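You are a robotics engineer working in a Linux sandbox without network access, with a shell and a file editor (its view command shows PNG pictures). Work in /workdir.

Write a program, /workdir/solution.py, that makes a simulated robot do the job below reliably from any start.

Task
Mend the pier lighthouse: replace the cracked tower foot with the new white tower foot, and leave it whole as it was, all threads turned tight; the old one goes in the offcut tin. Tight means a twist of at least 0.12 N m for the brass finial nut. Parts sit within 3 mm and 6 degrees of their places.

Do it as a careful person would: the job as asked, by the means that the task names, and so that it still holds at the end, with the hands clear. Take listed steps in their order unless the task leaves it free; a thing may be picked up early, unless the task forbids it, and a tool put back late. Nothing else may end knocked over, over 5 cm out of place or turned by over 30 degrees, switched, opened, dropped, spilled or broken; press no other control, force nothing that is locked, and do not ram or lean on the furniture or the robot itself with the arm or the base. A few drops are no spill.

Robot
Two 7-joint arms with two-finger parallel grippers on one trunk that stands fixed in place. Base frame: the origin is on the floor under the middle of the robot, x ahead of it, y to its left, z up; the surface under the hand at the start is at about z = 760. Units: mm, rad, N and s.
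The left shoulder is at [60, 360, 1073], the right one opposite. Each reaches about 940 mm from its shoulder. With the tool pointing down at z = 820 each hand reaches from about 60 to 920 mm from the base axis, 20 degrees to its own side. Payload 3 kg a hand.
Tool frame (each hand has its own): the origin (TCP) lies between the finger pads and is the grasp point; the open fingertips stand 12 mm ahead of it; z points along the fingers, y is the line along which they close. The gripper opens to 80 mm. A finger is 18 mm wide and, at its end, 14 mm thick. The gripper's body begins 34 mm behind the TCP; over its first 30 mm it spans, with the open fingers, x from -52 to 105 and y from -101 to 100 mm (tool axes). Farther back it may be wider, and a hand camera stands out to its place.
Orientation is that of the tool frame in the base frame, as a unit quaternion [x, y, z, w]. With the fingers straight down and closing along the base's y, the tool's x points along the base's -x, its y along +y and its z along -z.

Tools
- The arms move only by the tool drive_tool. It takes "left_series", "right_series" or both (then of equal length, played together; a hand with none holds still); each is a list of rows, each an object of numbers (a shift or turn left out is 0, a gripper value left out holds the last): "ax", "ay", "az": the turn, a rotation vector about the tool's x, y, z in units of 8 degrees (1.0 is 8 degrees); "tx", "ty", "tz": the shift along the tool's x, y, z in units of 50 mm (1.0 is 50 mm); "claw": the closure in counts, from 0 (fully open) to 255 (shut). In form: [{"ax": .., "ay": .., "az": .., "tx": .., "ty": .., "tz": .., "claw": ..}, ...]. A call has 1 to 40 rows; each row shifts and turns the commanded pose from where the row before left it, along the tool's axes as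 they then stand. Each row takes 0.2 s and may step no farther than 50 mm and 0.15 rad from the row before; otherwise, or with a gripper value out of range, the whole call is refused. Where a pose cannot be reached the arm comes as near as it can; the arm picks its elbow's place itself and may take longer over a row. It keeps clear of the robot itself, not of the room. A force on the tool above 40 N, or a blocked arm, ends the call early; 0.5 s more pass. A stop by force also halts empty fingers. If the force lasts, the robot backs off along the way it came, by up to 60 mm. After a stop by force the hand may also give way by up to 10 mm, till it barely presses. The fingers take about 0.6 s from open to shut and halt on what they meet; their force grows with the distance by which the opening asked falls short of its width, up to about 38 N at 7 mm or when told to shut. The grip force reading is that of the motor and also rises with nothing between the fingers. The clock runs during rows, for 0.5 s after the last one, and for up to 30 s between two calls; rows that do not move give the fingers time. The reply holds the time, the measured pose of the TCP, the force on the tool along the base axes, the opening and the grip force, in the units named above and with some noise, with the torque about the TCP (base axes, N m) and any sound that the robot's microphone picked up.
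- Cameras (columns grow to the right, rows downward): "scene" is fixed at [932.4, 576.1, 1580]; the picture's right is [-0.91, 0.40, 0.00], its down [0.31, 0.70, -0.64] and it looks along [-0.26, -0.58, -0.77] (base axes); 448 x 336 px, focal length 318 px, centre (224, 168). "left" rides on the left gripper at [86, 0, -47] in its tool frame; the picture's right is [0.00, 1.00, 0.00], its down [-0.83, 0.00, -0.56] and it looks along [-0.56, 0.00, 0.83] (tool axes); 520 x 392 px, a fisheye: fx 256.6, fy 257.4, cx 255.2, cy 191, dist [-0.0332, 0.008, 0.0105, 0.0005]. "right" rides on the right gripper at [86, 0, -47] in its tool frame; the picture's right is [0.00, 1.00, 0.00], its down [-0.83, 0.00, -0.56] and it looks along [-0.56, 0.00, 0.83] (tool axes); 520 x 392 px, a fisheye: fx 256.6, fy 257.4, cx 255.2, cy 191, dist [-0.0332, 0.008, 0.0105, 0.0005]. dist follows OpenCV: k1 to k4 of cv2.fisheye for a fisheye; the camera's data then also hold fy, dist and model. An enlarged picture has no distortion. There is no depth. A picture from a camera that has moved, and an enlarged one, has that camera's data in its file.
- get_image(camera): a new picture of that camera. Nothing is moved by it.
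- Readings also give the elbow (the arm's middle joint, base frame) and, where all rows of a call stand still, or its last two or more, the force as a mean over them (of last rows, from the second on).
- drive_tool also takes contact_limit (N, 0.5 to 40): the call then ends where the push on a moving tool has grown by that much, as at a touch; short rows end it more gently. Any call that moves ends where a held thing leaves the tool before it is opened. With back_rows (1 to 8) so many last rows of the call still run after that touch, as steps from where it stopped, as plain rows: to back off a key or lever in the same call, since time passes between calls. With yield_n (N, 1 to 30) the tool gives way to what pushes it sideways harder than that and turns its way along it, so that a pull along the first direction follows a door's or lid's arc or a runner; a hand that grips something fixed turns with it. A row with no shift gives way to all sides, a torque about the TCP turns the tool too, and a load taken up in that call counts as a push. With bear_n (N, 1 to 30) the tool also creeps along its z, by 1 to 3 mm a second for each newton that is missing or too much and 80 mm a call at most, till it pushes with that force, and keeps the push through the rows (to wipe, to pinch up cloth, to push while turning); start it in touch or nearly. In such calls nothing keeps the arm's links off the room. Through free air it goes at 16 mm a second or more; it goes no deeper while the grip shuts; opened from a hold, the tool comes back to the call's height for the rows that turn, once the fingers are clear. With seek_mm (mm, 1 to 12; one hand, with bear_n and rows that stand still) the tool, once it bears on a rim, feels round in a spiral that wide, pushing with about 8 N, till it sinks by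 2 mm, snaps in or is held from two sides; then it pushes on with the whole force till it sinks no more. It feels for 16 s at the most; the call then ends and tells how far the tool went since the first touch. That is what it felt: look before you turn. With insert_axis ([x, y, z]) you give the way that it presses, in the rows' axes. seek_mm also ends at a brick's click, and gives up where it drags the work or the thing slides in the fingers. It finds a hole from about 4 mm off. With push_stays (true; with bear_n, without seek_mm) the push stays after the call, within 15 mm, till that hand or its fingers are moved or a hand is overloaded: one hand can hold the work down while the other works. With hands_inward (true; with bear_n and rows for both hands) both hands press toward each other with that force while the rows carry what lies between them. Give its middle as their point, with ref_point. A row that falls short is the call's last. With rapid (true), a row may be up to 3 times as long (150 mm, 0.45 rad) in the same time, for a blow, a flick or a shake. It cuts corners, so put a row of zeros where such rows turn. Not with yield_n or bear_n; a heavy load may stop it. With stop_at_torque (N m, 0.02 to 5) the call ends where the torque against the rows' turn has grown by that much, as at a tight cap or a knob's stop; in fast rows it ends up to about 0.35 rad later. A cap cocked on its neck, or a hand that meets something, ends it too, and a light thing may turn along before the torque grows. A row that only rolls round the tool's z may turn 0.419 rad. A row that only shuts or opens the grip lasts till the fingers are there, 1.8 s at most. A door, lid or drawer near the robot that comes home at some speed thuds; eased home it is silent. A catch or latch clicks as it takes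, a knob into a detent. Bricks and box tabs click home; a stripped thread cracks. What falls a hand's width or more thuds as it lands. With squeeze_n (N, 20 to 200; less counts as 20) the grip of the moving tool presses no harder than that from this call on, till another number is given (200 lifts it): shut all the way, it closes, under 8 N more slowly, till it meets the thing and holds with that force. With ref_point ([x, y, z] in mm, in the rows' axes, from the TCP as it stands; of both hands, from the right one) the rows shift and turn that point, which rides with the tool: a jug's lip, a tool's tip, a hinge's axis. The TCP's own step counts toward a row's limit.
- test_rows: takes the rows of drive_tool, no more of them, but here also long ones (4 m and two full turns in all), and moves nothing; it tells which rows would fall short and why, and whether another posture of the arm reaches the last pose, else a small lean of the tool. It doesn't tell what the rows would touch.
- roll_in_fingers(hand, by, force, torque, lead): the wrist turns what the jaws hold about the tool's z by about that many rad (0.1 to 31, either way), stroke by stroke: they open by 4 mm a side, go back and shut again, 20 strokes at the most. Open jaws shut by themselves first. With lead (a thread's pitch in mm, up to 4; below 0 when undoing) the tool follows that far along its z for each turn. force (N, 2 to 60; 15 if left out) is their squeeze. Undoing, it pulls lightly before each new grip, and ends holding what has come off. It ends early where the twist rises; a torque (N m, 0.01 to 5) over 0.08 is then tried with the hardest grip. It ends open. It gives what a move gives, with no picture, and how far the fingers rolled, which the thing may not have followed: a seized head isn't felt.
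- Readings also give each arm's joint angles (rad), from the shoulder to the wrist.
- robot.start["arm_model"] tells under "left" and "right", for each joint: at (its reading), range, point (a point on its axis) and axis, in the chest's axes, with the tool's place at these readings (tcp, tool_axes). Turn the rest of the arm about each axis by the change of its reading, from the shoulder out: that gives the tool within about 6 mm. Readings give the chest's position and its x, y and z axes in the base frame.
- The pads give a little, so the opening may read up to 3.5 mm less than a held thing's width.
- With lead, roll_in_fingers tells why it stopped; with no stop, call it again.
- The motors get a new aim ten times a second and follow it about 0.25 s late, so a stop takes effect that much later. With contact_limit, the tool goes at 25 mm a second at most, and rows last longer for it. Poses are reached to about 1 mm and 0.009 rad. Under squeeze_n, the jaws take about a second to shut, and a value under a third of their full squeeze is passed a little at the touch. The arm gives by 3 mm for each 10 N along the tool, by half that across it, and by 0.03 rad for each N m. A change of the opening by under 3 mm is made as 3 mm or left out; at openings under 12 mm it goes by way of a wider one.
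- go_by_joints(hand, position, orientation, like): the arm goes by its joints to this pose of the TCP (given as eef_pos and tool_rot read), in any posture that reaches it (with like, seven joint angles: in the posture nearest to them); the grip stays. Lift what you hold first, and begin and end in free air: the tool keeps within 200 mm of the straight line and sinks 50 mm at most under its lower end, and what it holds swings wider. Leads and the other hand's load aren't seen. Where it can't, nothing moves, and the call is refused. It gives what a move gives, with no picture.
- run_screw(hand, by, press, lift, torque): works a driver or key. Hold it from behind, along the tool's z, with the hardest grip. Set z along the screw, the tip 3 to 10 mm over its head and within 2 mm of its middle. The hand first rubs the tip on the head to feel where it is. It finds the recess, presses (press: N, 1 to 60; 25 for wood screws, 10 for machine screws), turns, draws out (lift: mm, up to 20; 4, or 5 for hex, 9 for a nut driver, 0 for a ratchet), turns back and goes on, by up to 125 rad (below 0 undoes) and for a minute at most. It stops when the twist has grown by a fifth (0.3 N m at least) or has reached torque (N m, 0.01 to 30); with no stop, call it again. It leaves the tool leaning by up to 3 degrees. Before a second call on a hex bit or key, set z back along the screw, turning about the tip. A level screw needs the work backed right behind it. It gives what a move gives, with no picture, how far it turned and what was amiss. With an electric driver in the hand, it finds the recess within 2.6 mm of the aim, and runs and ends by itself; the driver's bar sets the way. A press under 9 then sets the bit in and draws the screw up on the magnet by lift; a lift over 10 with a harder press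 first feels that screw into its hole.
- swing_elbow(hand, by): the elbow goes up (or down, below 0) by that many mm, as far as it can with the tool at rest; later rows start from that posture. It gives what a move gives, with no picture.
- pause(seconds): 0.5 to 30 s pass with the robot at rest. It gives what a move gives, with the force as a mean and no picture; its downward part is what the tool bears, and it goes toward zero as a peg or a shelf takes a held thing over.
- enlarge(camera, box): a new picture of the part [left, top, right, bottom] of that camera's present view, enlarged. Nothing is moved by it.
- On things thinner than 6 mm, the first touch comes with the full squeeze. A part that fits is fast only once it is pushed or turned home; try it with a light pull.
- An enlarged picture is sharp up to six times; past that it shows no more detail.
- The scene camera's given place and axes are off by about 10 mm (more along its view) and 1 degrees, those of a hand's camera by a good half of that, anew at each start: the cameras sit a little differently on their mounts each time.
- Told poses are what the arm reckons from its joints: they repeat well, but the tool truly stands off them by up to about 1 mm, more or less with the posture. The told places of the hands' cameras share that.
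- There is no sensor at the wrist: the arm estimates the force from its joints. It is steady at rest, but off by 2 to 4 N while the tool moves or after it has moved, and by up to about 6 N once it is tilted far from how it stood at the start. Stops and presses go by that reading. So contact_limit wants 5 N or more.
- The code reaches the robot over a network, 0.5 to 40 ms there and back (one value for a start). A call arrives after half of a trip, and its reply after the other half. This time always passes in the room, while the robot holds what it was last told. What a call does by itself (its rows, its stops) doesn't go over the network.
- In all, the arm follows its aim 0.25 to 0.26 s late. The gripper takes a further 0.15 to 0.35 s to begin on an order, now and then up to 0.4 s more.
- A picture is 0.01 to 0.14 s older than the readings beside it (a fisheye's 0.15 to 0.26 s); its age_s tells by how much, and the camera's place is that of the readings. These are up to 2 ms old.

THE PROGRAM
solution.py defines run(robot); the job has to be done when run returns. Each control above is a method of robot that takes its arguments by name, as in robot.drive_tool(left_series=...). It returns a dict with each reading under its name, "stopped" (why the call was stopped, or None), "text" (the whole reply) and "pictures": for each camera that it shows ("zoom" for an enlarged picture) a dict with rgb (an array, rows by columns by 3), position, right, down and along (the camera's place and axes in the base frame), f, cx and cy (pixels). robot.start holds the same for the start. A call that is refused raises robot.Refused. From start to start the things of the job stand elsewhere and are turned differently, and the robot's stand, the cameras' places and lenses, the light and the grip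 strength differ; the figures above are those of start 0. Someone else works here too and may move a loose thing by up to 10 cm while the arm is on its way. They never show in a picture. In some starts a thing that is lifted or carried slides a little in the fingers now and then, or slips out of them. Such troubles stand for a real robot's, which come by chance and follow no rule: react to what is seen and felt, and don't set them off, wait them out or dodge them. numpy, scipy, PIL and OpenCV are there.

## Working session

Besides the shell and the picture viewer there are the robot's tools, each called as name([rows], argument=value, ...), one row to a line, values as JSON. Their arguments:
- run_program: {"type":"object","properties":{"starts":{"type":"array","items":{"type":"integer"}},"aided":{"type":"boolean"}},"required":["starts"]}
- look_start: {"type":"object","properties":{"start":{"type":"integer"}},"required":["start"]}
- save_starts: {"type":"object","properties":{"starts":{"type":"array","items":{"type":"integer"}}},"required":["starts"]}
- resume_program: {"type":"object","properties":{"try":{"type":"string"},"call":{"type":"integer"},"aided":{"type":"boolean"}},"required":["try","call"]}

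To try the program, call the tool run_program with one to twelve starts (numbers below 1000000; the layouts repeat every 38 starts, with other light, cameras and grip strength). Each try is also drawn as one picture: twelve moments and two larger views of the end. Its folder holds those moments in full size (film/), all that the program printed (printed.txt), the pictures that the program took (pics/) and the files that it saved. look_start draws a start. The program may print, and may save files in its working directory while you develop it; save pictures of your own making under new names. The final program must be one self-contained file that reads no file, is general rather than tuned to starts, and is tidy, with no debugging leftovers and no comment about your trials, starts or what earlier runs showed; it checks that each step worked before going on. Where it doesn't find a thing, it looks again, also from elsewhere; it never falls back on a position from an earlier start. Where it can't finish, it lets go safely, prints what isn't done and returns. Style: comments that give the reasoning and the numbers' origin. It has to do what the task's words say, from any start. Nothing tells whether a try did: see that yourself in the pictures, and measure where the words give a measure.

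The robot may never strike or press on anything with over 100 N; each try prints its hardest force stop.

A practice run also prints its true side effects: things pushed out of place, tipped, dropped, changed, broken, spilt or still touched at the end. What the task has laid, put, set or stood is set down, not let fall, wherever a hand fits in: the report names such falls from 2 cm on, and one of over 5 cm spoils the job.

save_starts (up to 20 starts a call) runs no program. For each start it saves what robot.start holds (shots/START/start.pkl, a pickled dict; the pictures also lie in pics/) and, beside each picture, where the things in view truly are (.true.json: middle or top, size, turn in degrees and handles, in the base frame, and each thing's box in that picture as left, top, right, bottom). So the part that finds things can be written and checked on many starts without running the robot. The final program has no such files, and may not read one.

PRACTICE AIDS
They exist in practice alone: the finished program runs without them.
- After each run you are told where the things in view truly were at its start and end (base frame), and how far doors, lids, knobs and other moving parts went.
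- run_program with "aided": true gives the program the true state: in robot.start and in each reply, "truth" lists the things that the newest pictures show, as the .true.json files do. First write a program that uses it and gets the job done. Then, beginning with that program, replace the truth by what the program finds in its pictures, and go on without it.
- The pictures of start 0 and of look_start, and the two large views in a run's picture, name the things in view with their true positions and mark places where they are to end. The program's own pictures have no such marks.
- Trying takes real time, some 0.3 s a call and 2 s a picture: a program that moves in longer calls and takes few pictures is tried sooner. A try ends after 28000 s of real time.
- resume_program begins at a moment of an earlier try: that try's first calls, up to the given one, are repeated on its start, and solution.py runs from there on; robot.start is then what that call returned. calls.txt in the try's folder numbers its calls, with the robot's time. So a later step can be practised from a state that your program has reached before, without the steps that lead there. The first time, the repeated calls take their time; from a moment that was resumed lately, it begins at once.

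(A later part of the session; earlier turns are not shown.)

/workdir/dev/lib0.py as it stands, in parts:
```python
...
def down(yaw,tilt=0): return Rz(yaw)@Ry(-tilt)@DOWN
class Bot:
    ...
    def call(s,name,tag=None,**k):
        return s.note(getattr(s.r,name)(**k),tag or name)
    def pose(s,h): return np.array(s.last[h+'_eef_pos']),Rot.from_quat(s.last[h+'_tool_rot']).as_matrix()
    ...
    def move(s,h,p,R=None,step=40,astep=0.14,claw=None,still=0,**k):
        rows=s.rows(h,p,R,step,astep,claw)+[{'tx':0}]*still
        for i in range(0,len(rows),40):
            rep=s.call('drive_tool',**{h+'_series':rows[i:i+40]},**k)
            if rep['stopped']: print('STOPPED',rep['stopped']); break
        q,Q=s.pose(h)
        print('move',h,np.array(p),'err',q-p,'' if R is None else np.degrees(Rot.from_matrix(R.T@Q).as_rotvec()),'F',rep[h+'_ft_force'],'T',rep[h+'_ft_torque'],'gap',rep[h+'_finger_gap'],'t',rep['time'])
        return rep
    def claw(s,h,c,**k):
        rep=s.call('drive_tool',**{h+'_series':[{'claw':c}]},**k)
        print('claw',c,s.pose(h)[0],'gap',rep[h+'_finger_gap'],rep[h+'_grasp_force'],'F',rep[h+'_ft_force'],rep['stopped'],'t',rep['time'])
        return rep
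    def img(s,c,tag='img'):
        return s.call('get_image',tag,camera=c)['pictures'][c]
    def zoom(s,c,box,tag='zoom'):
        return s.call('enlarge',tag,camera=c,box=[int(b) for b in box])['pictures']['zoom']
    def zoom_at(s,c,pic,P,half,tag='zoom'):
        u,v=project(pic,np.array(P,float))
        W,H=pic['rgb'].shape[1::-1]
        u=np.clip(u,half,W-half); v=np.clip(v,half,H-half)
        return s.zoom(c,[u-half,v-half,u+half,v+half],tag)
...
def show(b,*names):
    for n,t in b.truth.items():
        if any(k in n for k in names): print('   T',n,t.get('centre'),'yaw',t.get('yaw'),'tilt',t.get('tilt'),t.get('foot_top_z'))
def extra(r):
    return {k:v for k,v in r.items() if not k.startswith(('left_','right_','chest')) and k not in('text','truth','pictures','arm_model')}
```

View /workdir/v/a.png

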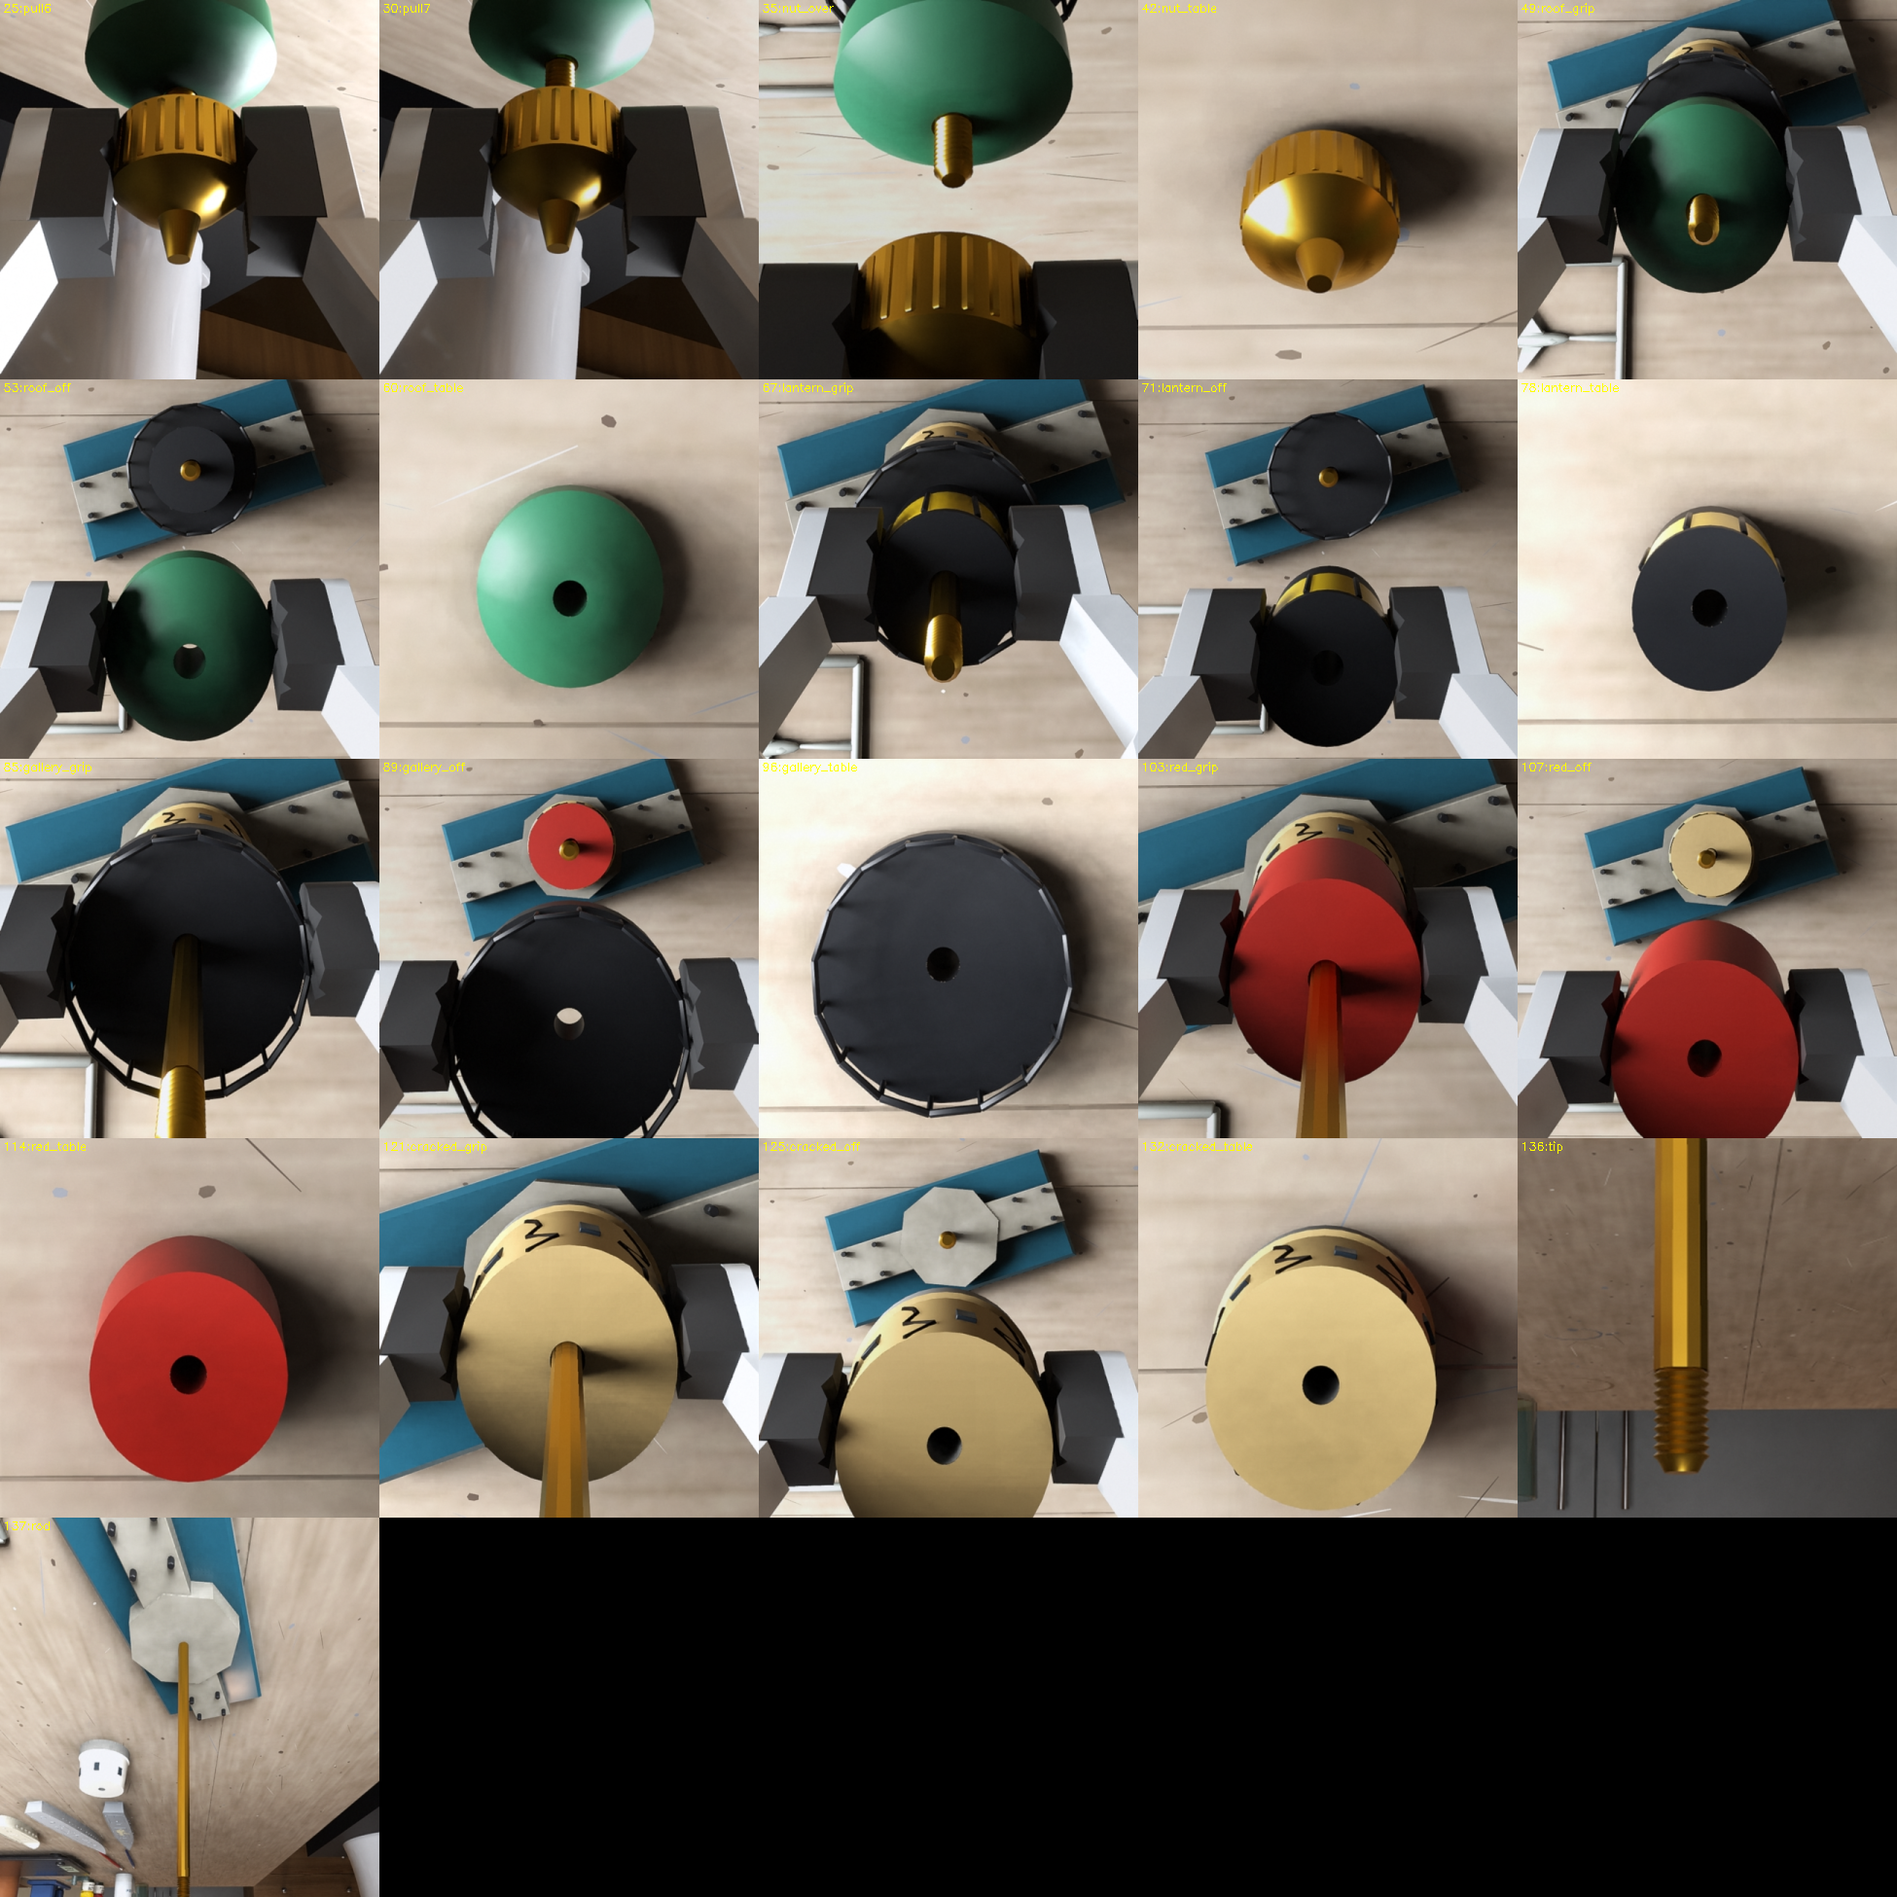

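```bash
cd /workdir; tail -5 runs/008_start2/calls.txt; cat >> dev/lib0.py <<'E'
def spin(a,dz=0.,s=0.41):
    n=int(np.ceil(abs(a)/s))
    return [dict(az=float(np.degrees(a)/n/8),tz=float(dz/n/50))]*n
def cl(g): return int(round(255*(1-g/80)))
Z={'tx':0}
def st(tag,r): 
    print(tag,r['time'],r['right_eef_pos'],r['right_joint angles'][6],r['right_finger_gap'],r['right_ft_force'],r['right_ft_torque'],{k:v for k,v in extra(r).items() if k not in('time',) and 'allow' not in k and 'stopped in' not in k})
    return r
E
sed -i "s/print('STOPPED',rep\['stopped'\]); break/break/" dev/lib0.py
cat > dev/e6.py <<'E'
def main(b):
    h='right'
    R=down(0,-43)
    b.move(h,[430,-190,990],down(0),claw=cl(66))
    b.move(h,[430,-300,1000],R)
    for name,z0,gz,spot,op in (('white tower',782,30,[509,-12],66),('red tower',818,24,[380,-570],52),('gallery',848,15.5,[380,-490],58),('lantern',857,23,[380,-419.5],40),('roof',881,15.5,[381,-356],46)):
        P=np.array(b.truth['model pier']['centre'])
        b.move(h,[*spot,950],R,claw=cl(op))
        b.move(h,[*spot,760+gz+6],R); b.move(h,[*spot,760+gz],R); b.claw(h,255)
        b.move(h,[*spot,905+gz+12],R)
        b.move(h,[P[0]+33,P[1],905+gz+8],R,still=2)
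        pic=b.img(h); b.zoom_at(h,pic,[P[0]+22,P[1],912],95,name+'_off'); show(b,name,'pier')
        for off in ([2.4,1.9,1.4,0.9,0.4,0] if name in('white tower','red tower') else [0,0.7,-0.7]):
            o=np.array([0,off]) if name!='red tower' else np.array([off,0])
            b.move(h,[*(P[:2]+o),905+gz+6],R); b.move(h,[*(P[:2]+o),905+gz+3],R)
            r=st('try %s'%off,b.move(h,[*(P[:2]+o),905+gz-7],R,step=2,contact_limit=5)); show(b,name,'pier')
            if not r['stopped']: break
        p=b.pose(h)[0]
        st('slide',b.move(h,[*P[:2],z0+gz-3],R,step=5,contact_limit=6)); show(b,name,'pier')
        b.claw(h,cl(op+8)); b.move(h,[*P[:2],950],R,step=20); show(b,name,'pier')
    P=np.array(b.truth['model pier']['centre'])
    R=down(0)
    b.move(h,[379,-300,950],R,claw=cl(36)); b.move(h,[379,-300,780],R); b.move(h,[379,-300,773.5],R); b.claw(h,255)
    b.move(h,[379,-300,940],R); b.move(h,[*P[:2],940],R)
    a=-3.35-b.last['right_joint angles'][6]
    b.call('drive_tool',right_series=spin(a)); R=down(-np.degrees(a))
    b.move(h,[*P[:2],929],R,still=2); b.zoom(h,[195,230,315,350],'nut_off')
    b.move(h,[*P[:2],921],R)
    st('nut on',b.move(h,[*P[:2],910],R,step=2,contact_limit=5)); show(b,'nut','pier'); b.zoom(h,[195,230,315,350],'nut_on')
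E
cat dev/lib0.py dev/e6.py > solution.py
```

```text
133 199.0 s drive_tool
134 202.9 s drive_tool
135 203.0 s get_image
136 203.0 s enlarge
137 203.0 s enlarge
```

resume_program(try="008_start2", call=134, aided=true)

```text
start 2: the program ran to its end; ended at 323 s after 90 calls; force stops 0; side effects: lh finial is still touched; picture: runs/009_start2/film.png
truly, at the start (base frame, mm): model pier middle [436.0, -154.0, 832.0], turned -92.0 degrees; white tower foot middle [509.0, -12.0, 778.0], turned -89.0 degrees; red tower top middle [436.0, -154.0, 833.0], turned -92.0 degrees; black gallery middle [436.0, -154.0, 856.0], turned -92.0 degrees; yellow lantern middle [436.0, -154.0, 869.0], turned -92.0 degrees; green roof middle [436.0, -154.0, 888.0], turned -92.0 degrees; brass finial nut middle [436.0, -154.0, 906.0], turned -92.0 degrees; cracked tower foot middle [436.0, -154.0, 800.0], turned -92.0 degrees; offcut tin top [600.0, -560.0, 761.0], turned -90.0 degrees; cork sanding block middle [540.0, -400.0, 772.0], turned -82.0 degrees; tiny jet middle [540.0, -228.0, 764.0], turned -90.0 degrees; spare runner middle [540.0, -230.0, 762.0], turned -90.0 degrees; frigate hull middle [530.0, 190.0, 769.0], turned -93.0 degrees; middle table drawer middle [417.0, -30.0, 654.0], slid to 0.0 (shut 0.0, open 310.0); destroyer hull middle [600.0, 200.0, 769.0], turned -78.0 degrees; dusting brush middle [515.0, -570.0, 776.0], turned -87.0 degrees
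truly, at the end (base frame, mm): model pier middle [436.0, -152.0, 833.0], turned -73.0 degrees; white tower foot middle [437.0, -152.0, 800.0], turned -89.0 degrees; red tower top middle [436.0, -152.0, 833.0], turned -73.0 degrees; black gallery middle [436.0, -152.0, 856.0], turned -73.0 degrees; yellow lantern middle [437.0, -152.0, 869.0], turned -74.0 degrees; green roof middle [436.0, -152.0, 889.0], turned -54.0 degrees; brass finial nut middle [436.0, -152.0, 911.0], turned -177.0 degrees; cracked tower foot middle [400.0, -651.0, 778.0], turned -73.0 degrees; offcut tin top [600.0, -560.0, 761.0], turned -90.0 degrees; tiny jet middle [540.0, -228.0, 764.0], turned -90.0 degrees; spare runner middle [540.0, -230.0, 762.0], turned -90.0 degrees; middle table drawer middle [417.0, -30.0, 654.0], slid to 0.0 (shut 0.0, open 310.0); cork sanding block middle [540.0, -400.0, 772.0], turned -82.0 degrees; blue detail brush middle [555.0, 419.0, 763.0], turned -93.0 degrees; frigate hull middle [530.0, 190.0, 769.0], turned -93.0 degrees; red paint brush middle [595.0, 429.0, 763.0], turned -86.0 degrees
truly, parts that move: middle table drawer slides from 0 (shut) to 310 (open) mm: 0 at the start, 0 to 0 on the way, 0 at the end; kitchen scale tare button slides from 0 (shut) to 2 (open) mm: -0 at the start, -0 to -0 on the way, -0 at the end; right table drawer slides from 0 (shut) to 310 (open) mm: 0 at the start, 0 to 0 on the way, 0 at the end
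oof [436.0, -152.0, 905.0] yaw -54.0 tilt 0 [898.0, 913.0]
move right [ 436.  -152.   893.5] err [0.1 0.  2.9] [-0.339 -0.44   0.236] F [-0.6, -1.4, 0.2] T [0.18, -0.01, -0.07] gap 32.7 t 306.9
slide 306.9 [436.1, -152.0, 896.4] 0.356 32.7 [-0.6, -1.4, 0.2] [0.18, -0.01, -0.07] {'stopped': "stopped in row 4 (right hand): the force on the tool changed by as much as was asked; the commanded pose now lies on the row's line, as far along as the tool got"}
   T model pier [436.0, -152.0, 832.0] yaw -73.0 tilt 0 [760.0, 905.0]
   T green roof [436.0, -152.0, 888.0] yaw -54.0 tilt 0 [881.0, 896.0]
claw 83 [ 436.  -152.   896.6] gap 53.6 0.1 F [-0.5, -1.0, 0.1] None t 308.0
move right [ 436. -152.  950.] err [-0.5  0.1  0.3] [-0.042 -0.078  0.107] F [-1.5, -1.5, 0.0] T [0.09, -0.05, -0.03] gap 53.6 t 309.1
   T model pier [436.0, -152.0, 832.0] yaw -73.0 tilt 0 [760.0, 905.0]
   T green roof [436.0, -152.0, 888.0] yaw -54.0 tilt 0 [881.0, 896.0]
move right [ 379 -300  950] err [ 0.9 -0.4 -0.6] [-0.344  0.     0.   ] F [-0.8, -0.7, -1.0] T [0.07, -0.2, 0.2] gap 35.6 t 311.0
move right [ 379 -300  780] err [-0.7 -0.7  0.3] [0.344 0.    0.   ] F [0.2, -0.1, 0.5] T [0.06, 0.09, -0.08] gap 35.6 t 312.5
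move right [ 379.  -300.   773.5] err [ 0.  -0.4  0.3] [0.229 0.    0.   ] F [-0.9, -0.2, -0.3] T [0.22, -0.29, 0.17] gap 35.6 t 313.2
claw 255 [ 379.1 -300.4  773.7] gap 18.9 33.1 F [-0.3, -0.4, 0.0] None t 314.3
move right [ 379 -300  940] err [ 0.4 -0.5  0.1] [-0.344  0.    -0.115] F [0.1, -0.9, -2.3] T [0.21, -0.09, 0.04] gap 18.9 t 315.9
move right [ 436. -152.  940.] err [-0.1  0.4 -0.1] [0.229 0.115 0.   ] F [-0.5, -1.0, -0.1] T [0.3, -0.26, -0.04] gap 18.9 t 317.2
move right [ 436. -152.  929.] err [ 0.1 -0.7  0.3] [ 0.285 -0.154 -0.4  ] F [-0.9, -1.5, 0.9] T [0.19, -0.24, -0.17] gap 18.9 t 320.9
move right [ 436. -152.  921.] err [-0.7  0.3  0.2] [-0.219 -0.066 -0.4  ] F [-0.1, -1.2, 0.8] T [0.23, -0.17, -0.02] gap 18.9 t 321.6
move right [ 436. -152.  910.] err [ 0.7 -0.1  4.3] [-0.11  -0.033  0.182] F [0.2, -1.7, 0.0] T [0.16, -0.09, 0.03] gap 18.9 t 323.2
nut on 323.2 [436.7, -152.1, 914.3] -3.245 18.9 [0.2, -1.7, 0.0] [0.16, -0.09, 0.03] {'stopped': "stopped in row 5 (right hand): the force on the tool changed by as much as was asked; the commanded pose now lies on the row's line, as far along as the tool got"}
   T model pier [436.0, -152.0, 833.0] yaw -73.0 tilt 0 [760.0, 905.0]
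   T brass finial nut [436.0, -152.0, 911.0] yaw -177.0 tilt 0 [901.0, 921.0]
```

```bash
cd /workdir; grep -v "^move" runs/009*/printed.txt | cut -c1-150 | head -100; tail -3 runs/009*/calls.txt
```

```text
claw 255 [509.4 -12.4 789.7] gap 40.7 32.9 F [-1.7, -1.0, 0.4] None t 215.9
   T model pier [436.0, -153.0, 832.0] yaw -73.0 tilt 0 [760.0, 905.0]
   T white tower foot [469.0, -153.0, 931.0] yaw -89.0 tilt 0 [913.0, 949.0]
try 2.4 221.8 [436.0, -149.8, 934.6] 0.367 40.7 [-2.3, -1.3, 1.6] [0.08, -0.52, -0.19] {'stopped': "stopped in row 4 (right hand): the force on the to
   T model pier [436.0, -153.0, 832.0] yaw -73.0 tilt 0 [760.0, 905.0]
   T white tower foot [436.0, -150.0, 923.0] yaw -89.0 tilt 0 [905.0, 941.0]
try 1.9 224.6 [436.3, -151.6, 933.8] 0.365 40.7 [-3.0, -1.5, 0.9] [0.26, -0.35, -0.2] {'stopped': "stopped in row 4 (right hand): the force on the too
   T model pier [436.0, -153.0, 832.0] yaw -73.0 tilt 0 [760.0, 905.0]
   T white tower foot [436.0, -151.0, 922.0] yaw -89.0 tilt 0 [904.0, 940.0]
try 1.4 227.5 [436.5, -152.0, 928.5] 0.37 40.7 [-1.4, -2.0, 1.6] [0.19, -0.26, -0.19] {'stopped': None}
   T model pier [436.0, -153.0, 832.0] yaw -73.0 tilt 0 [760.0, 905.0]
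   T white tower foot [436.0, -152.0, 917.0] yaw -89.0 tilt 0 [899.0, 935.0]
slide 233.1 [436.3, -151.9, 811.9] 0.372 40.7 [0.4, -1.4, 0.6] [0.19, -0.15, -0.04] {'stopped': "stopped in row 24 (right hand): the force on the tool
   T model pier [436.0, -152.0, 832.0] yaw -73.0 tilt 0 [760.0, 905.0]
   T white tower foot [436.0, -152.0, 800.0] yaw -89.0 tilt 0 [782.0, 818.0]
claw 19 [ 436.3 -151.9  811.9] gap 73.6 0.0 F [0.1, -1.2, 0.3] None t 234.2
   T model pier [436.0, -152.0, 832.0] yaw -73.0 tilt 0 [760.0, 905.0]
   T white tower foot [436.0, -152.0, 800.0] yaw -89.0 tilt 0 [782.0, 818.0]
claw 255 [ 379.8 -569.5  783.6] gap 33.4 32.8 F [-2.0, -1.0, 2.2] None t 242.4
   T model pier [436.0, -152.0, 832.0] yaw -73.0 tilt 0 [760.0, 905.0]
   T red tower top [470.0, -152.0, 927.0] yaw -73.0 tilt 0 [912.0, 942.0]
try 2.4 250.0 [437.6, -151.7, 922.2] 0.365 33.4 [-0.6, -2.1, 0.4] [0.21, -0.08, -0.03] {'stopped': None}
   T model pier [436.0, -152.0, 833.0] yaw -73.0 tilt 0 [760.0, 905.0]
   T red tower top [437.0, -151.0, 914.0] yaw -73.0 tilt 1 [898.0, 929.0]
slide 254.2 [436.7, -151.9, 841.6] 0.37 33.4 [0.5, -3.5, 2.6] [0.26, -0.07, -0.18] {'stopped': "stopped in row 17 (right hand): the force on the tool 
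   T model pier [436.0, -152.0, 832.0] yaw -73.0 tilt 0 [760.0, 905.0]
   T red tower top [436.0, -152.0, 833.0] yaw -73.0 tilt 0 [818.0, 848.0]
claw 64 [ 436.7 -151.8  841.5] gap 59.3 0.0 F [0.5, -3.3, 2.1] None t 255.3
   T model pier [436.0, -152.0, 832.0] yaw -73.0 tilt 0 [760.0, 905.0]
   T red tower top [436.0, -152.0, 833.0] yaw -73.0 tilt 0 [818.0, 848.0]
claw 255 [ 379.6 -489.8  775.8] gap 44.9 32.7 F [0.3, -1.5, 1.8] None t 263.1
   T model pier [436.0, -152.0, 832.0] yaw -73.0 tilt 0 [760.0, 905.0]
   T black gallery [470.0, -152.0, 921.0] yaw -73.0 tilt 0 [913.0, 929.0]
try 0 270.3 [436.0, -151.7, 913.8] 0.363 44.9 [-1.5, -0.5, 0.8] [0.05, -0.29, -0.17] {'stopped': None}
   T model pier [436.0, -152.0, 832.0] yaw -73.0 tilt 0 [760.0, 905.0]
   T black gallery [436.0, -152.0, 906.0] yaw -73.0 tilt 0 [898.0, 914.0]
slide 273.3 [436.2, -152.0, 863.6] 0.358 44.9 [-1.1, -2.3, 1.8] [0.15, -0.17, -0.08] {'stopped': "stopped in row 11 (right hand): the force on the too
   T model pier [436.0, -152.0, 832.0] yaw -73.0 tilt 0 [760.0, 905.0]
   T black gallery [436.0, -152.0, 856.0] yaw -73.0 tilt 0 [848.0, 864.0]
claw 45 [ 436.1 -152.   863.6] gap 65.8 0.1 F [-1.0, -2.1, 1.4] None t 274.4
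   T model pier [436.0, -152.0, 832.0] yaw -73.0 tilt 0 [760.0, 905.0]
   T black gallery [436.0, -152.0, 856.0] yaw -72.0 tilt 0 [848.0, 863.0]
claw 255 [ 380.  -419.6  782.8] gap 24.8 33.1 F [-0.8, -1.4, 0.8] None t 281.3
   T model pier [436.0, -152.0, 832.0] yaw -73.0 tilt 0 [760.0, 905.0]
   T yellow lantern [469.0, -152.0, 925.0] yaw -73.0 tilt 0 [913.0, 937.0]
try 0 288.3 [435.9, -151.8, 921.5] 0.346 24.8 [-1.8, -2.3, 2.3] [0.25, -0.35, -0.33] {'stopped': None}
   T model pier [436.0, -152.0, 832.0] yaw -73.0 tilt 0 [760.0, 905.0]
   T yellow lantern [436.0, -151.0, 911.0] yaw -72.0 tilt 0 [899.0, 923.0]
slide 290.9 [436.2, -152.0, 879.8] 0.367 24.8 [-1.1, -1.2, 1.2] [0.19, -0.19, 0.03] {'stopped': "stopped in row 9 (right hand): the force on the tool 
   T model pier [436.0, -152.0, 832.0] yaw -73.0 tilt 0 [760.0, 905.0]
   T yellow lantern [436.0, -152.0, 869.0] yaw -73.0 tilt 0 [857.0, 881.0]
claw 102 [ 436.1 -152.   879.8] gap 47.8 0.1 F [-1.2, -1.2, 0.9] None t 292.0
   T model pier [436.0, -152.0, 832.0] yaw -73.0 tilt 0 [760.0, 905.0]
   T yellow lantern [436.0, -152.0, 869.0] yaw -73.0 tilt 0 [857.0, 881.0]
claw 255 [ 381.  -355.9  775.9] gap 32.7 33.1 F [-1.1, -1.5, 1.2] None t 298.8
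   T model pier [436.0, -152.0, 832.0] yaw -73.0 tilt 0 [760.0, 905.0]
   T green roof [470.0, -152.0, 921.0] yaw -54.0 tilt 1 [913.0, 928.0]
try 0 305.3 [436.6, -151.8, 913.3] 0.353 32.7 [-1.8, -0.8, 1.1] [0.16, -0.26, -0.14] {'stopped': None}
   T model pier [436.0, -152.0, 832.0] yaw -73.0 tilt 0 [760.0, 905.0]
   T green roof [436.0, -152.0, 905.0] yaw -54.0 tilt 0 [898.0, 913.0]
slide 306.9 [436.1, -152.0, 896.4] 0.356 32.7 [-0.6, -1.4, 0.2] [0.18, -0.01, -0.07] {'stopped': "stopped in row 4 (right hand): the force on the tool
   T model pier [436.0, -152.0, 832.0] yaw -73.0 tilt 0 [760.0, 905.0]
   T green roof [436.0, -152.0, 888.0] yaw -54.0 tilt 0 [881.0, 896.0]
claw 83 [ 436.  -152.   896.6] gap 53.6 0.1 F [-0.5, -1.0, 0.1] None t 308.0
   T model pier [436.0, -152.0, 832.0] yaw -73.0 tilt 0 [760.0, 905.0]
   T green roof [436.0, -152.0, 888.0] yaw -54.0 tilt 0 [881.0, 896.0]
claw 255 [ 379.1 -300.4  773.7] gap 18.9 33.1 F [-0.3, -0.4, 0.0] None t 314.3
nut on 323.2 [436.7, -152.1, 914.3] -3.245 18.9 [0.2, -1.7, 0.0] [0.16, -0.09, 0.03] {'stopped': "stopped in row 5 (right hand): the force on the tool
   T model pier [436.0, -152.0, 833.0] yaw -73.0 tilt 0 [760.0, 905.0]
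   T brass finial nut [436.0, -152.0, 911.0] yaw -177.0 tilt 0 [901.0, 921.0]
222 321.6 s drive_tool
223 323.2 s drive_tool
224 323.2 s enlarge
```

```bash
cd /workdir; cat >> dev/lib0.py <<'E'
def tr(b):
    n=b.truth['brass finial nut']; p=b.truth['model pier']
    return 'nut %s y%d pier %s y%d'%(n['foot_top_z'][0],n['yaw'],p['centre'],p['yaw'])
E
cat > dev/e7.py <<'E'
def main(b):
    h='right'
    P=[436.3,-152.]
    S=5.1; d=0.8*S/2/np.pi
    for i in range(7):
        r=b.call('drive_tool',right_series=[{'claw':255}]+spin(S,d)); st('turn '+tr(b),r)
        b.call('drive_tool',right_series=[{'claw':cl(30)}]+spin(-S))
        b.move(h,[*P,914.0-(i+1)*d])
    b.claw(h,255)
    st('press',b.call('drive_tool',right_series=[Z]*5,bear_n=12,push_stays=True))
    for i in range(34):
        r=b.call('drive_tool',right_series=spin(0.4 if i<7 else 0.08,s=0.1)+[Z,Z],bear_n=12 if i<27 else 25,push_stays=True); st('t '+tr(b),r)
        if r['right_joint angles'][6]>1.95: break
E
cat dev/lib0.py dev/e7.py > solution.py
```

```text
(no output)
```

resume_program(try="009_start2", call=223, aided=true)

```text
start 2: the program ran to its end; ended at 429 s after 57 calls; force stops 0; side effects: lh roof is still touched; lh finial is still touched; picture: runs/010_start2/film.png
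truly, at the start (base frame, mm): model pier middle [436.0, -154.0, 832.0], turned -92.0 degrees; white tower foot middle [509.0, -12.0, 778.0], turned -89.0 degrees; red tower top middle [436.0, -154.0, 833.0], turned -92.0 degrees; black gallery middle [436.0, -154.0, 856.0], turned -92.0 degrees; yellow lantern middle [436.0, -154.0, 869.0], turned -92.0 degrees; green roof middle [436.0, -154.0, 888.0], turned -92.0 degrees; brass finial nut middle [436.0, -154.0, 906.0], turned -92.0 degrees; cracked tower foot middle [436.0, -154.0, 800.0], turned -92.0 degrees; offcut tin top [600.0, -560.0, 761.0], turned -90.0 degrees; cork sanding block middle [540.0, -400.0, 772.0], turned -82.0 degrees; tiny jet middle [540.0, -228.0, 764.0], turned -90.0 degrees; spare runner middle [540.0, -230.0, 762.0], turned -90.0 degrees; frigate hull middle [530.0, 190.0, 769.0], turned -93.0 degrees; middle table drawer middle [417.0, -30.0, 654.0], slid to 0.0 (shut 0.0, open 310.0); destroyer hull middle [600.0, 200.0, 769.0], turned -78.0 degrees; dusting brush middle [515.0, -570.0, 776.0], turned -87.0 degrees
truly, at the end (base frame, mm): model pier middle [438.0, -151.0, 832.0], turned -177.0 degrees; white tower foot middle [438.0, -152.0, 800.0], turned 167.0 degrees; red tower top middle [438.0, -152.0, 833.0], turned -178.0 degrees; black gallery middle [438.0, -152.0, 856.0], turned -178.0 degrees; yellow lantern middle [438.0, -152.0, 869.0], turned -178.0 degrees; green roof middle [438.0, -152.0, 888.0], turned -158.0 degrees; brass finial nut middle [438.0, -151.0, 906.0], turned 13.0 degrees; cracked tower foot middle [400.0, -651.0, 778.0], turned -73.0 degrees; offcut tin top [600.0, -560.0, 761.0], turned -90.0 degrees; tiny jet middle [540.0, -228.0, 764.0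], turned -90.0 degrees; spare runner middle [540.0, -230.0, 762.0], turned -90.0 degrees; middle table drawer middle [417.0, -30.0, 654.0], slid to 0.0 (shut 0.0, open 310.0); cork sanding block middle [540.0, -400.0, 772.0], turned -82.0 degrees; blue detail brush middle [555.0, 419.0, 763.0], turned -93.0 degrees; frigate hull middle [530.0, 190.0, 769.0], turned -93.0 degrees; red paint brush middle [595.0, 429.0, 763.0], turned -86.0 degrees
truly, parts that move: middle table drawer slides from 0 (shut) to 310 (open) mm: 0 at the start, 0 to 0 on the way, 0 at the end; right table drawer slides from 0 (shut) to 310 (open) mm: 0 at the start, 0 to 0 on the way, 0 at the end

t nut 896.0 y81 pier [437.0, -151.0, 832.0] y-177 411.5 [436.6, -151.3, 908.0] 0.44 19.1 [-3.7, -0.1, 10.8] [0.06, -0.15, -0.06] {'stopped': None}
t nut 896.0 y76 pier [437.0, -151.0, 832.0] y-177 412.6 [436.6, -151.2, 907.9] 0.522 19.1 [-4.6, -1.2, 14.5] [0.13, -0.18, -0.07] {'stopped': None}
t nut 896.0 y72 pier [437.0, -151.0, 832.0] y-177 413.7 [436.8, -151.4, 908.0] 0.606 19.1 [-4.5, 0.9, 13.7] [-0.01, -0.26, 0.07] {'stopped': None}
t nut 896.0 y68 pier [437.0, -151.0, 832.0] y-177 414.8 [436.8, -151.4, 908.0] 0.682 19.1 [-3.9, -1.9, 11.0] [0.23, -0.35, 0.07] {'stopped': None}
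t nut 896.0 y64 pier [437.0, -151.0, 832.0] y-177 415.9 [436.9, -151.4, 907.9] 0.757 19.1 [-4.8, 0.5, 12.6] [-0.12, -0.18, 0.09] {'stopped': None}
t nut 896.0 y60 pier [437.0, -151.0, 832.0] y-177 417.0 [436.9, -151.4, 907.8] 0.833 19.1 [-4.1, -0.2, 11.4] [0.11, -0.3, 0.04] {'stopped': None}
t nut 896.0 y55 pier [437.0, -151.0, 832.0] y-177 418.2 [437.0, -151.4, 907.6] 0.918 19.1 [-5.7, -0.1, 15.4] [0.03, -0.08, 0.06] {'stopped': None}
t nut 896.0 y52 pier [437.0, -151.0, 832.0] y-177 419.4 [437.1, -151.5, 907.5] 0.993 19.1 [-1.3, -0.2, 10.9] [0.15, -0.01, 0.07] {'stopped': None}
t nut 896.0 y48 pier [437.0, -151.0, 832.0] y-177 420.5 [437.3, -151.5, 907.2] 1.072 19.1 [-3.4, -0.1, 11.1] [0.16, -0.22, 0.23] {'stopped': None}
t nut 896.0 y45 pier [437.0, -151.0, 832.0] y-177 421.6 [437.4, -151.5, 907.0] 1.164 19.1 [-3.0, -1.1, 14.2] [0.14, -0.16, 0.17] {'stopped': None}
t nut 896.0 y40 pier [437.0, -151.0, 832.0] y-177 422.7 [437.5, -151.5, 906.8] 1.241 19.1 [-6.2, -1.5, 24.9] [-0.05, -0.09, 0.18] {'stopped': None}
t nut 896.0 y36 pier [437.0, -151.0, 832.0] y-177 423.8 [437.6, -151.5, 906.8] 1.319 19.1 [-5.3, -1.5, 26.0] [0.14, -0.15, 0.03] {'stopped': None}
t nut 896.0 y31 pier [437.0, -151.0, 832.0] y-177 424.9 [437.6, -151.5, 906.7] 1.4 19.1 [-4.8, -2.1, 26.2] [0.21, -0.16, 0.05] {'stopped': None}
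t nut 896.0 y27 pier [437.0, -151.0, 832.0] y-177 426.0 [437.6, -151.5, 906.7] 1.475 19.1 [-7.5, -2.5, 31.5] [0.37, -0.2, 0.12] {'stopped': None}
t nut 896.0 y22 pier [437.0, -151.0, 832.0] y-177 427.1 [437.7, -151.4, 906.7] 1.557 19.1 [-5.1, -2.2, 22.8] [0.25, -0.2, -0.07] {'stopped': None}
t nut 896.0 y18 pier [438.0, -151.0, 832.0] y-177 428.2 [437.7, -151.4, 906.7] 1.639 19.1 [-5.5, 0.1, 23.6] [-0.02, -0.18, -0.04] {'stopped': None}
t nut 896.0 y13 pier [438.0, -151.0, 832.0] y-177 429.3 [437.8, -151.5, 906.8] 1.717 19.1 [-6.7, -0.8, 25.9] [0.04, -0.03, -0.04] {'stopped': None}
```

```bash
cd /workdir; grep -v "^move" runs/010*/printed.txt | cut -c1-190 | head -32
```

```text
turn nut 900.0 y-109 pier [437.0, -152.0, 833.0] y-81 326.5 [436.3, -151.5, 913.8] 1.833 19.1 [-1.8, -0.1, -2.0] [0.1, -0.48, 0.03] {'stopped': None}
turn nut 900.0 y-41 pier [436.0, -152.0, 833.0] y-94 335.6 [436.2, -152.4, 913.1] 1.834 19.1 [-2.0, 0.0, 0.5] [0.11, -0.29, 0.03] {'stopped': None}
turn nut 899.0 y26 pier [436.0, -152.0, 833.0] y-129 345.4 [435.8, -151.5, 912.5] 1.831 18.9 [-0.1, 0.2, -1.1] [0.03, -0.19, 0.15] {'stopped': None}
turn nut 898.0 y94 pier [437.0, -152.0, 833.0] y-147 354.4 [436.9, -152.3, 911.6] 1.841 19.1 [-0.3, -0.5, 1.2] [0.03, -0.13, 0.05] {'stopped': None}
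turn nut 898.0 y161 pier [435.0, -152.0, 833.0] y-146 362.6 [435.5, -152.1, 911.0] 1.857 18.9 [-1.6, -1.4, 0.7] [0.02, -0.34, 0.01] {'stopped': None}
turn nut 897.0 y-131 pier [436.0, -153.0, 833.0] y-161 370.7 [435.8, -152.4, 910.6] 1.857 19.1 [-0.9, -0.2, 0.1] [0.12, -0.14, -0.05] {'stopped': None}
turn nut 897.0 y-64 pier [436.0, -151.0, 833.0] y-177 379.6 [436.1, -152.0, 910.0] 1.845 18.9 [-1.6, -2.0, -1.4] [0.38, -0.21, 0.03] {'stopped': None}
claw 255 [ 436.3 -152.6  910.1] gap 19.1 32.8 F [-2.1, 0.3, -0.3] None t 385.8
press 387.4 [436.0, -151.0, 909.5] -3.232 19.1 [-7.1, 0.2, 13.1] [0.23, -0.45, 0.0] {'stopped': None}
t nut 896.0 y-91 pier [436.0, -151.0, 832.0] y-177 389.1 [436.2, -151.2, 909.4] -2.831 19.1 [-5.2, 3.0, 10.9] [0.2, -0.31, 0.03] {'stopped': None}
t nut 896.0 y-114 pier [436.0, -151.0, 832.0] y-177 390.8 [436.3, -151.4, 909.2] -2.442 19.1 [-4.6, -1.3, 12.1] [0.39, -0.05, 0.0] {'stopped': None}
t nut 896.0 y-137 pier [436.0, -151.0, 832.0] y-177 392.5 [436.4, -151.7, 909.1] -2.035 19.1 [-5.8, 0.7, 10.7] [0.19, -0.19, 0.05] {'stopped': None}
t nut 896.0 y-160 pier [436.0, -151.0, 832.0] y-177 394.2 [436.4, -151.8, 908.9] -1.635 19.1 [-2.4, -1.8, 10.8] [0.17, -0.14, -0.09] {'stopped': None}
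t nut 896.0 y177 pier [436.0, -151.0, 832.0] y-177 395.9 [436.2, -151.8, 908.8] -1.23 19.1 [-1.9, -1.6, 12.9] [0.1, 0.07, 0.0] {'stopped': None}
t nut 896.0 y154 pier [436.0, -151.0, 832.0] y-177 397.6 [436.2, -151.9, 908.7] -0.836 19.1 [-7.2, 1.3, 13.6] [-0.07, -0.16, 0.07] {'stopped': None}
t nut 896.0 y131 pier [436.0, -151.0, 832.0] y-177 399.3 [436.2, -151.9, 908.6] -0.436 19.1 [-3.9, 0.4, 10.6] [0.39, -0.14, -0.03] {'stopped': None}
t nut 896.0 y126 pier [437.0, -151.0, 832.0] y-177 400.4 [436.3, -151.8, 908.6] -0.358 19.1 [-7.2, -0.3, 12.1] [0.25, -0.07, 0.04] {'stopped': None}
t nut 896.0 y122 pier [437.0, -151.0, 832.0] y-177 401.5 [436.3, -151.5, 908.4] -0.281 19.1 [-4.7, 0.0, 13.1] [0.01, -0.15, 0.02] {'stopped': None}
t nut 896.0 y117 pier [437.0, -151.0, 832.0] y-177 402.6 [436.3, -151.5, 908.4] -0.201 19.1 [-3.1, 0.0, 10.4] [0.04, -0.11, -0.02] {'stopped': None}
t nut 896.0 y113 pier [437.0, -151.0, 832.0] y-177 403.7 [436.4, -151.5, 908.4] -0.122 19.1 [-4.7, 2.1, 11.9] [0.02, 0.02, 0.15] {'stopped': None}
t nut 896.0 y108 pier [437.0, -151.0, 832.0] y-177 404.9 [436.4, -151.4, 908.3] -0.037 19.1 [-2.8, 1.0, 10.6] [0.14, -0.08, -0.01] {'stopped': None}
t nut 896.0 y103 pier [437.0, -151.0, 832.0] y-177 405.9 [436.4, -151.4, 908.3] 0.044 19.1 [-3.3, -0.1, 11.0] [0.24, -0.18, 0.05] {'stopped': None}
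t nut 896.0 y99 pier [437.0, -151.0, 832.0] y-177 407.1 [436.4, -151.4, 908.2] 0.124 19.1 [-3.7, -1.4, 12.9] [0.15, -0.31, 0.11] {'stopped': None}
t nut 896.0 y95 pier [437.0, -151.0, 832.0] y-177 408.2 [436.5, -151.4, 908.1] 0.197 19.1 [-5.9, 0.9, 11.2] [0.13, -0.5, -0.02] {'stopped': None}
t nut 896.0 y90 pier [437.0, -151.0, 832.0] y-177 409.3 [436.5, -151.3, 908.1] 0.278 19.1 [-6.8, -1.0, 13.0] [0.19, -0.71, 0.02] {'stopped': None}
t nut 896.0 y85 pier [437.0, -151.0, 832.0] y-177 410.4 [436.6, -151.3, 908.0] 0.361 19.1 [-3.6, -0.6, 12.2] [0.14, -0.21, 0.03] {'stopped': None}
t nut 896.0 y81 pier [437.0, -151.0, 832.0] y-177 411.5 [436.6, -151.3, 908.0] 0.44 19.1 [-3.7, -0.1, 10.8] [0.06, -0.15, -0.06] {'stopped': None}
t nut 896.0 y76 pier [437.0, -151.0, 832.0] y-177 412.6 [436.6, -151.2, 907.9] 0.522 19.1 [-4.6, -1.2, 14.5] [0.13, -0.18, -0.07] {'stopped': None}
t nut 896.0 y72 pier [437.0, -151.0, 832.0] y-177 413.7 [436.8, -151.4, 908.0] 0.606 19.1 [-4.5, 0.9, 13.7] [-0.01, -0.26, 0.07] {'stopped': None}
t nut 896.0 y68 pier [437.0, -151.0, 832.0] y-177 414.8 [436.8, -151.4, 908.0] 0.682 19.1 [-3.9, -1.9, 11.0] [0.23, -0.35, 0.07] {'stopped': None}
t nut 896.0 y64 pier [437.0, -151.0, 832.0] y-177 415.9 [436.9, -151.4, 907.9] 0.757 19.1 [-4.8, 0.5, 12.6] [-0.12, -0.18, 0.09] {'stopped': None}
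t nut 896.0 y60 pier [437.0, -151.0, 832.0] y-177 417.0 [436.9, -151.4, 907.8] 0.833 19.1 [-4.1, -0.2, 11.4] [0.11, -0.3, 0.04] {'stopped': None}
```

```bash
cd /workdir; cat > dev/e8.py <<'E'
def main(b):
    h='right'
    P=[436.3,-152.]
    S=5.1; d=0.8*S/2/np.pi
    for i in range(8):
        r=b.call('drive_tool',right_series=[{'claw':255},Z,Z]+spin(S,d),bear_n=7); st('turn '+tr(b),r)
        b.call('drive_tool',right_series=[{'claw':cl(30)}]+spin(-S))
        b.move(h,[*P,914.3-(i+1)*d])
    b.claw(h,255)
    st('press',b.call('drive_tool',right_series=[Z]*5,bear_n=12,push_stays=True))
    for i in range(30):
        r=b.call('drive_tool',right_series=spin(0.1,s=0.1)+[Z,Z],bear_n=12 if i<24 else 25,push_stays=True); st('t '+tr(b),r)
        if r['right_joint angles'][6]>1.95: break
    print('\n'*2000)
E
cat dev/lib0.py dev/e8.py > solution.py
```

```text
(no output)
```

resume_program(try="009_start2", call=223, aided=true)

```text
start 2: the program ran to its end; ended at 441 s after 56 calls; force stops 0; side effects: lh roof is still touched; lh foot does not stay where it was left; lh gallery does not stay where it was left; lh shaft does not stay where it was left; lh lantern does not stay where it was left; picture: runs/011_start2/film.png
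truly, at the start (base frame, mm): model pier middle [436.0, -154.0, 832.0], turned -92.0 degrees; white tower foot middle [509.0, -12.0, 778.0], turned -89.0 degrees; red tower top middle [436.0, -154.0, 833.0], turned -92.0 degrees; black gallery middle [436.0, -154.0, 856.0], turned -92.0 degrees; yellow lantern middle [436.0, -154.0, 869.0], turned -92.0 degrees; green roof middle [436.0, -154.0, 888.0], turned -92.0 degrees; brass finial nut middle [436.0, -154.0, 906.0], turned -92.0 degrees; cracked tower foot middle [436.0, -154.0, 800.0], turned -92.0 degrees; offcut tin top [600.0, -560.0, 761.0], turned -90.0 degrees; cork sanding block middle [540.0, -400.0, 772.0], turned -82.0 degrees; tiny jet middle [540.0, -228.0, 764.0], turned -90.0 degrees; spare runner middle [540.0, -230.0, 762.0], turned -90.0 degrees; frigate hull middle [530.0, 190.0, 769.0], turned -93.0 degrees; middle table drawer middle [417.0, -30.0, 654.0], slid to 0.0 (shut 0.0, open 310.0); destroyer hull middle [600.0, 200.0, 769.0], turned -78.0 degrees; dusting brush middle [515.0, -570.0, 776.0], turned -87.0 degrees
truly, at the end (base frame, mm): model pier middle [451.0, -171.0, 844.0], turned -127.0 degrees; white tower foot middle [455.0, -167.0, 812.0], turned -143.0 degrees; red tower top middle [451.0, -172.0, 844.0], turned -85.0 degrees; black gallery middle [448.0, -175.0, 866.0], turned -85.0 degrees; yellow lantern middle [446.0, -177.0, 879.0], turned -85.0 degrees; green roof middle [443.0, -180.0, 898.0], turned -65.0 degrees; brass finial nut middle [441.0, -182.0, 916.0], turned 76.0 degrees; cracked tower foot middle [400.0, -651.0, 778.0], turned -73.0 degrees; offcut tin top [600.0, -560.0, 761.0], turned -90.0 degrees; tiny jet middle [540.0, -228.0, 764.0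], turned -90.0 degrees; spare runner middle [540.0, -230.0, 762.0], turned -90.0 degrees; middle table drawer middle [417.0, -30.0, 654.0], slid to 0.0 (shut 0.0, open 310.0); cork sanding block middle [540.0, -400.0, 772.0], turned -82.0 degrees; blue detail brush middle [555.0, 419.0, 763.0], turned -93.0 degrees; frigate hull middle [530.0, 190.0, 769.0], turned -93.0 degrees; red paint brush middle [595.0, 429.0, 763.0], turned -86.0 degrees
truly, parts that move: middle table drawer slides from 0 (shut) to 310 (open) mm: 0 at the start, 0 to 0 on the way, 0 at the end
545 0.0 [3.7, 8.1, 24.3] [-0.17, -0.63, 0.1] {'stopped': None}
t nut 903.0 y78 pier [452.0, -169.0, 843.0] y-125 438.6 [438.8, -152.8, 915.3] -0.454 0.0 [5.6, 6.8, 25.4] [0.14, -0.44, 0.16] {'stopped': None}
t nut 903.0 y78 pier [451.0, -170.0, 843.0] y-125 439.7 [439.0, -153.2, 915.9] -0.337 0.0 [7.4, 6.1, 24.3] [-0.3, -0.23, 0.15] {'stopped': None}
t nut 903.0 y76 pier [451.0, -171.0, 844.0] y-127 440.8 [439.5, -153.3, 916.0] -0.244 0.0 [9.8, 3.3, 26.4] [-0.11, -0.33, 0.08] {'stopped': None}
```

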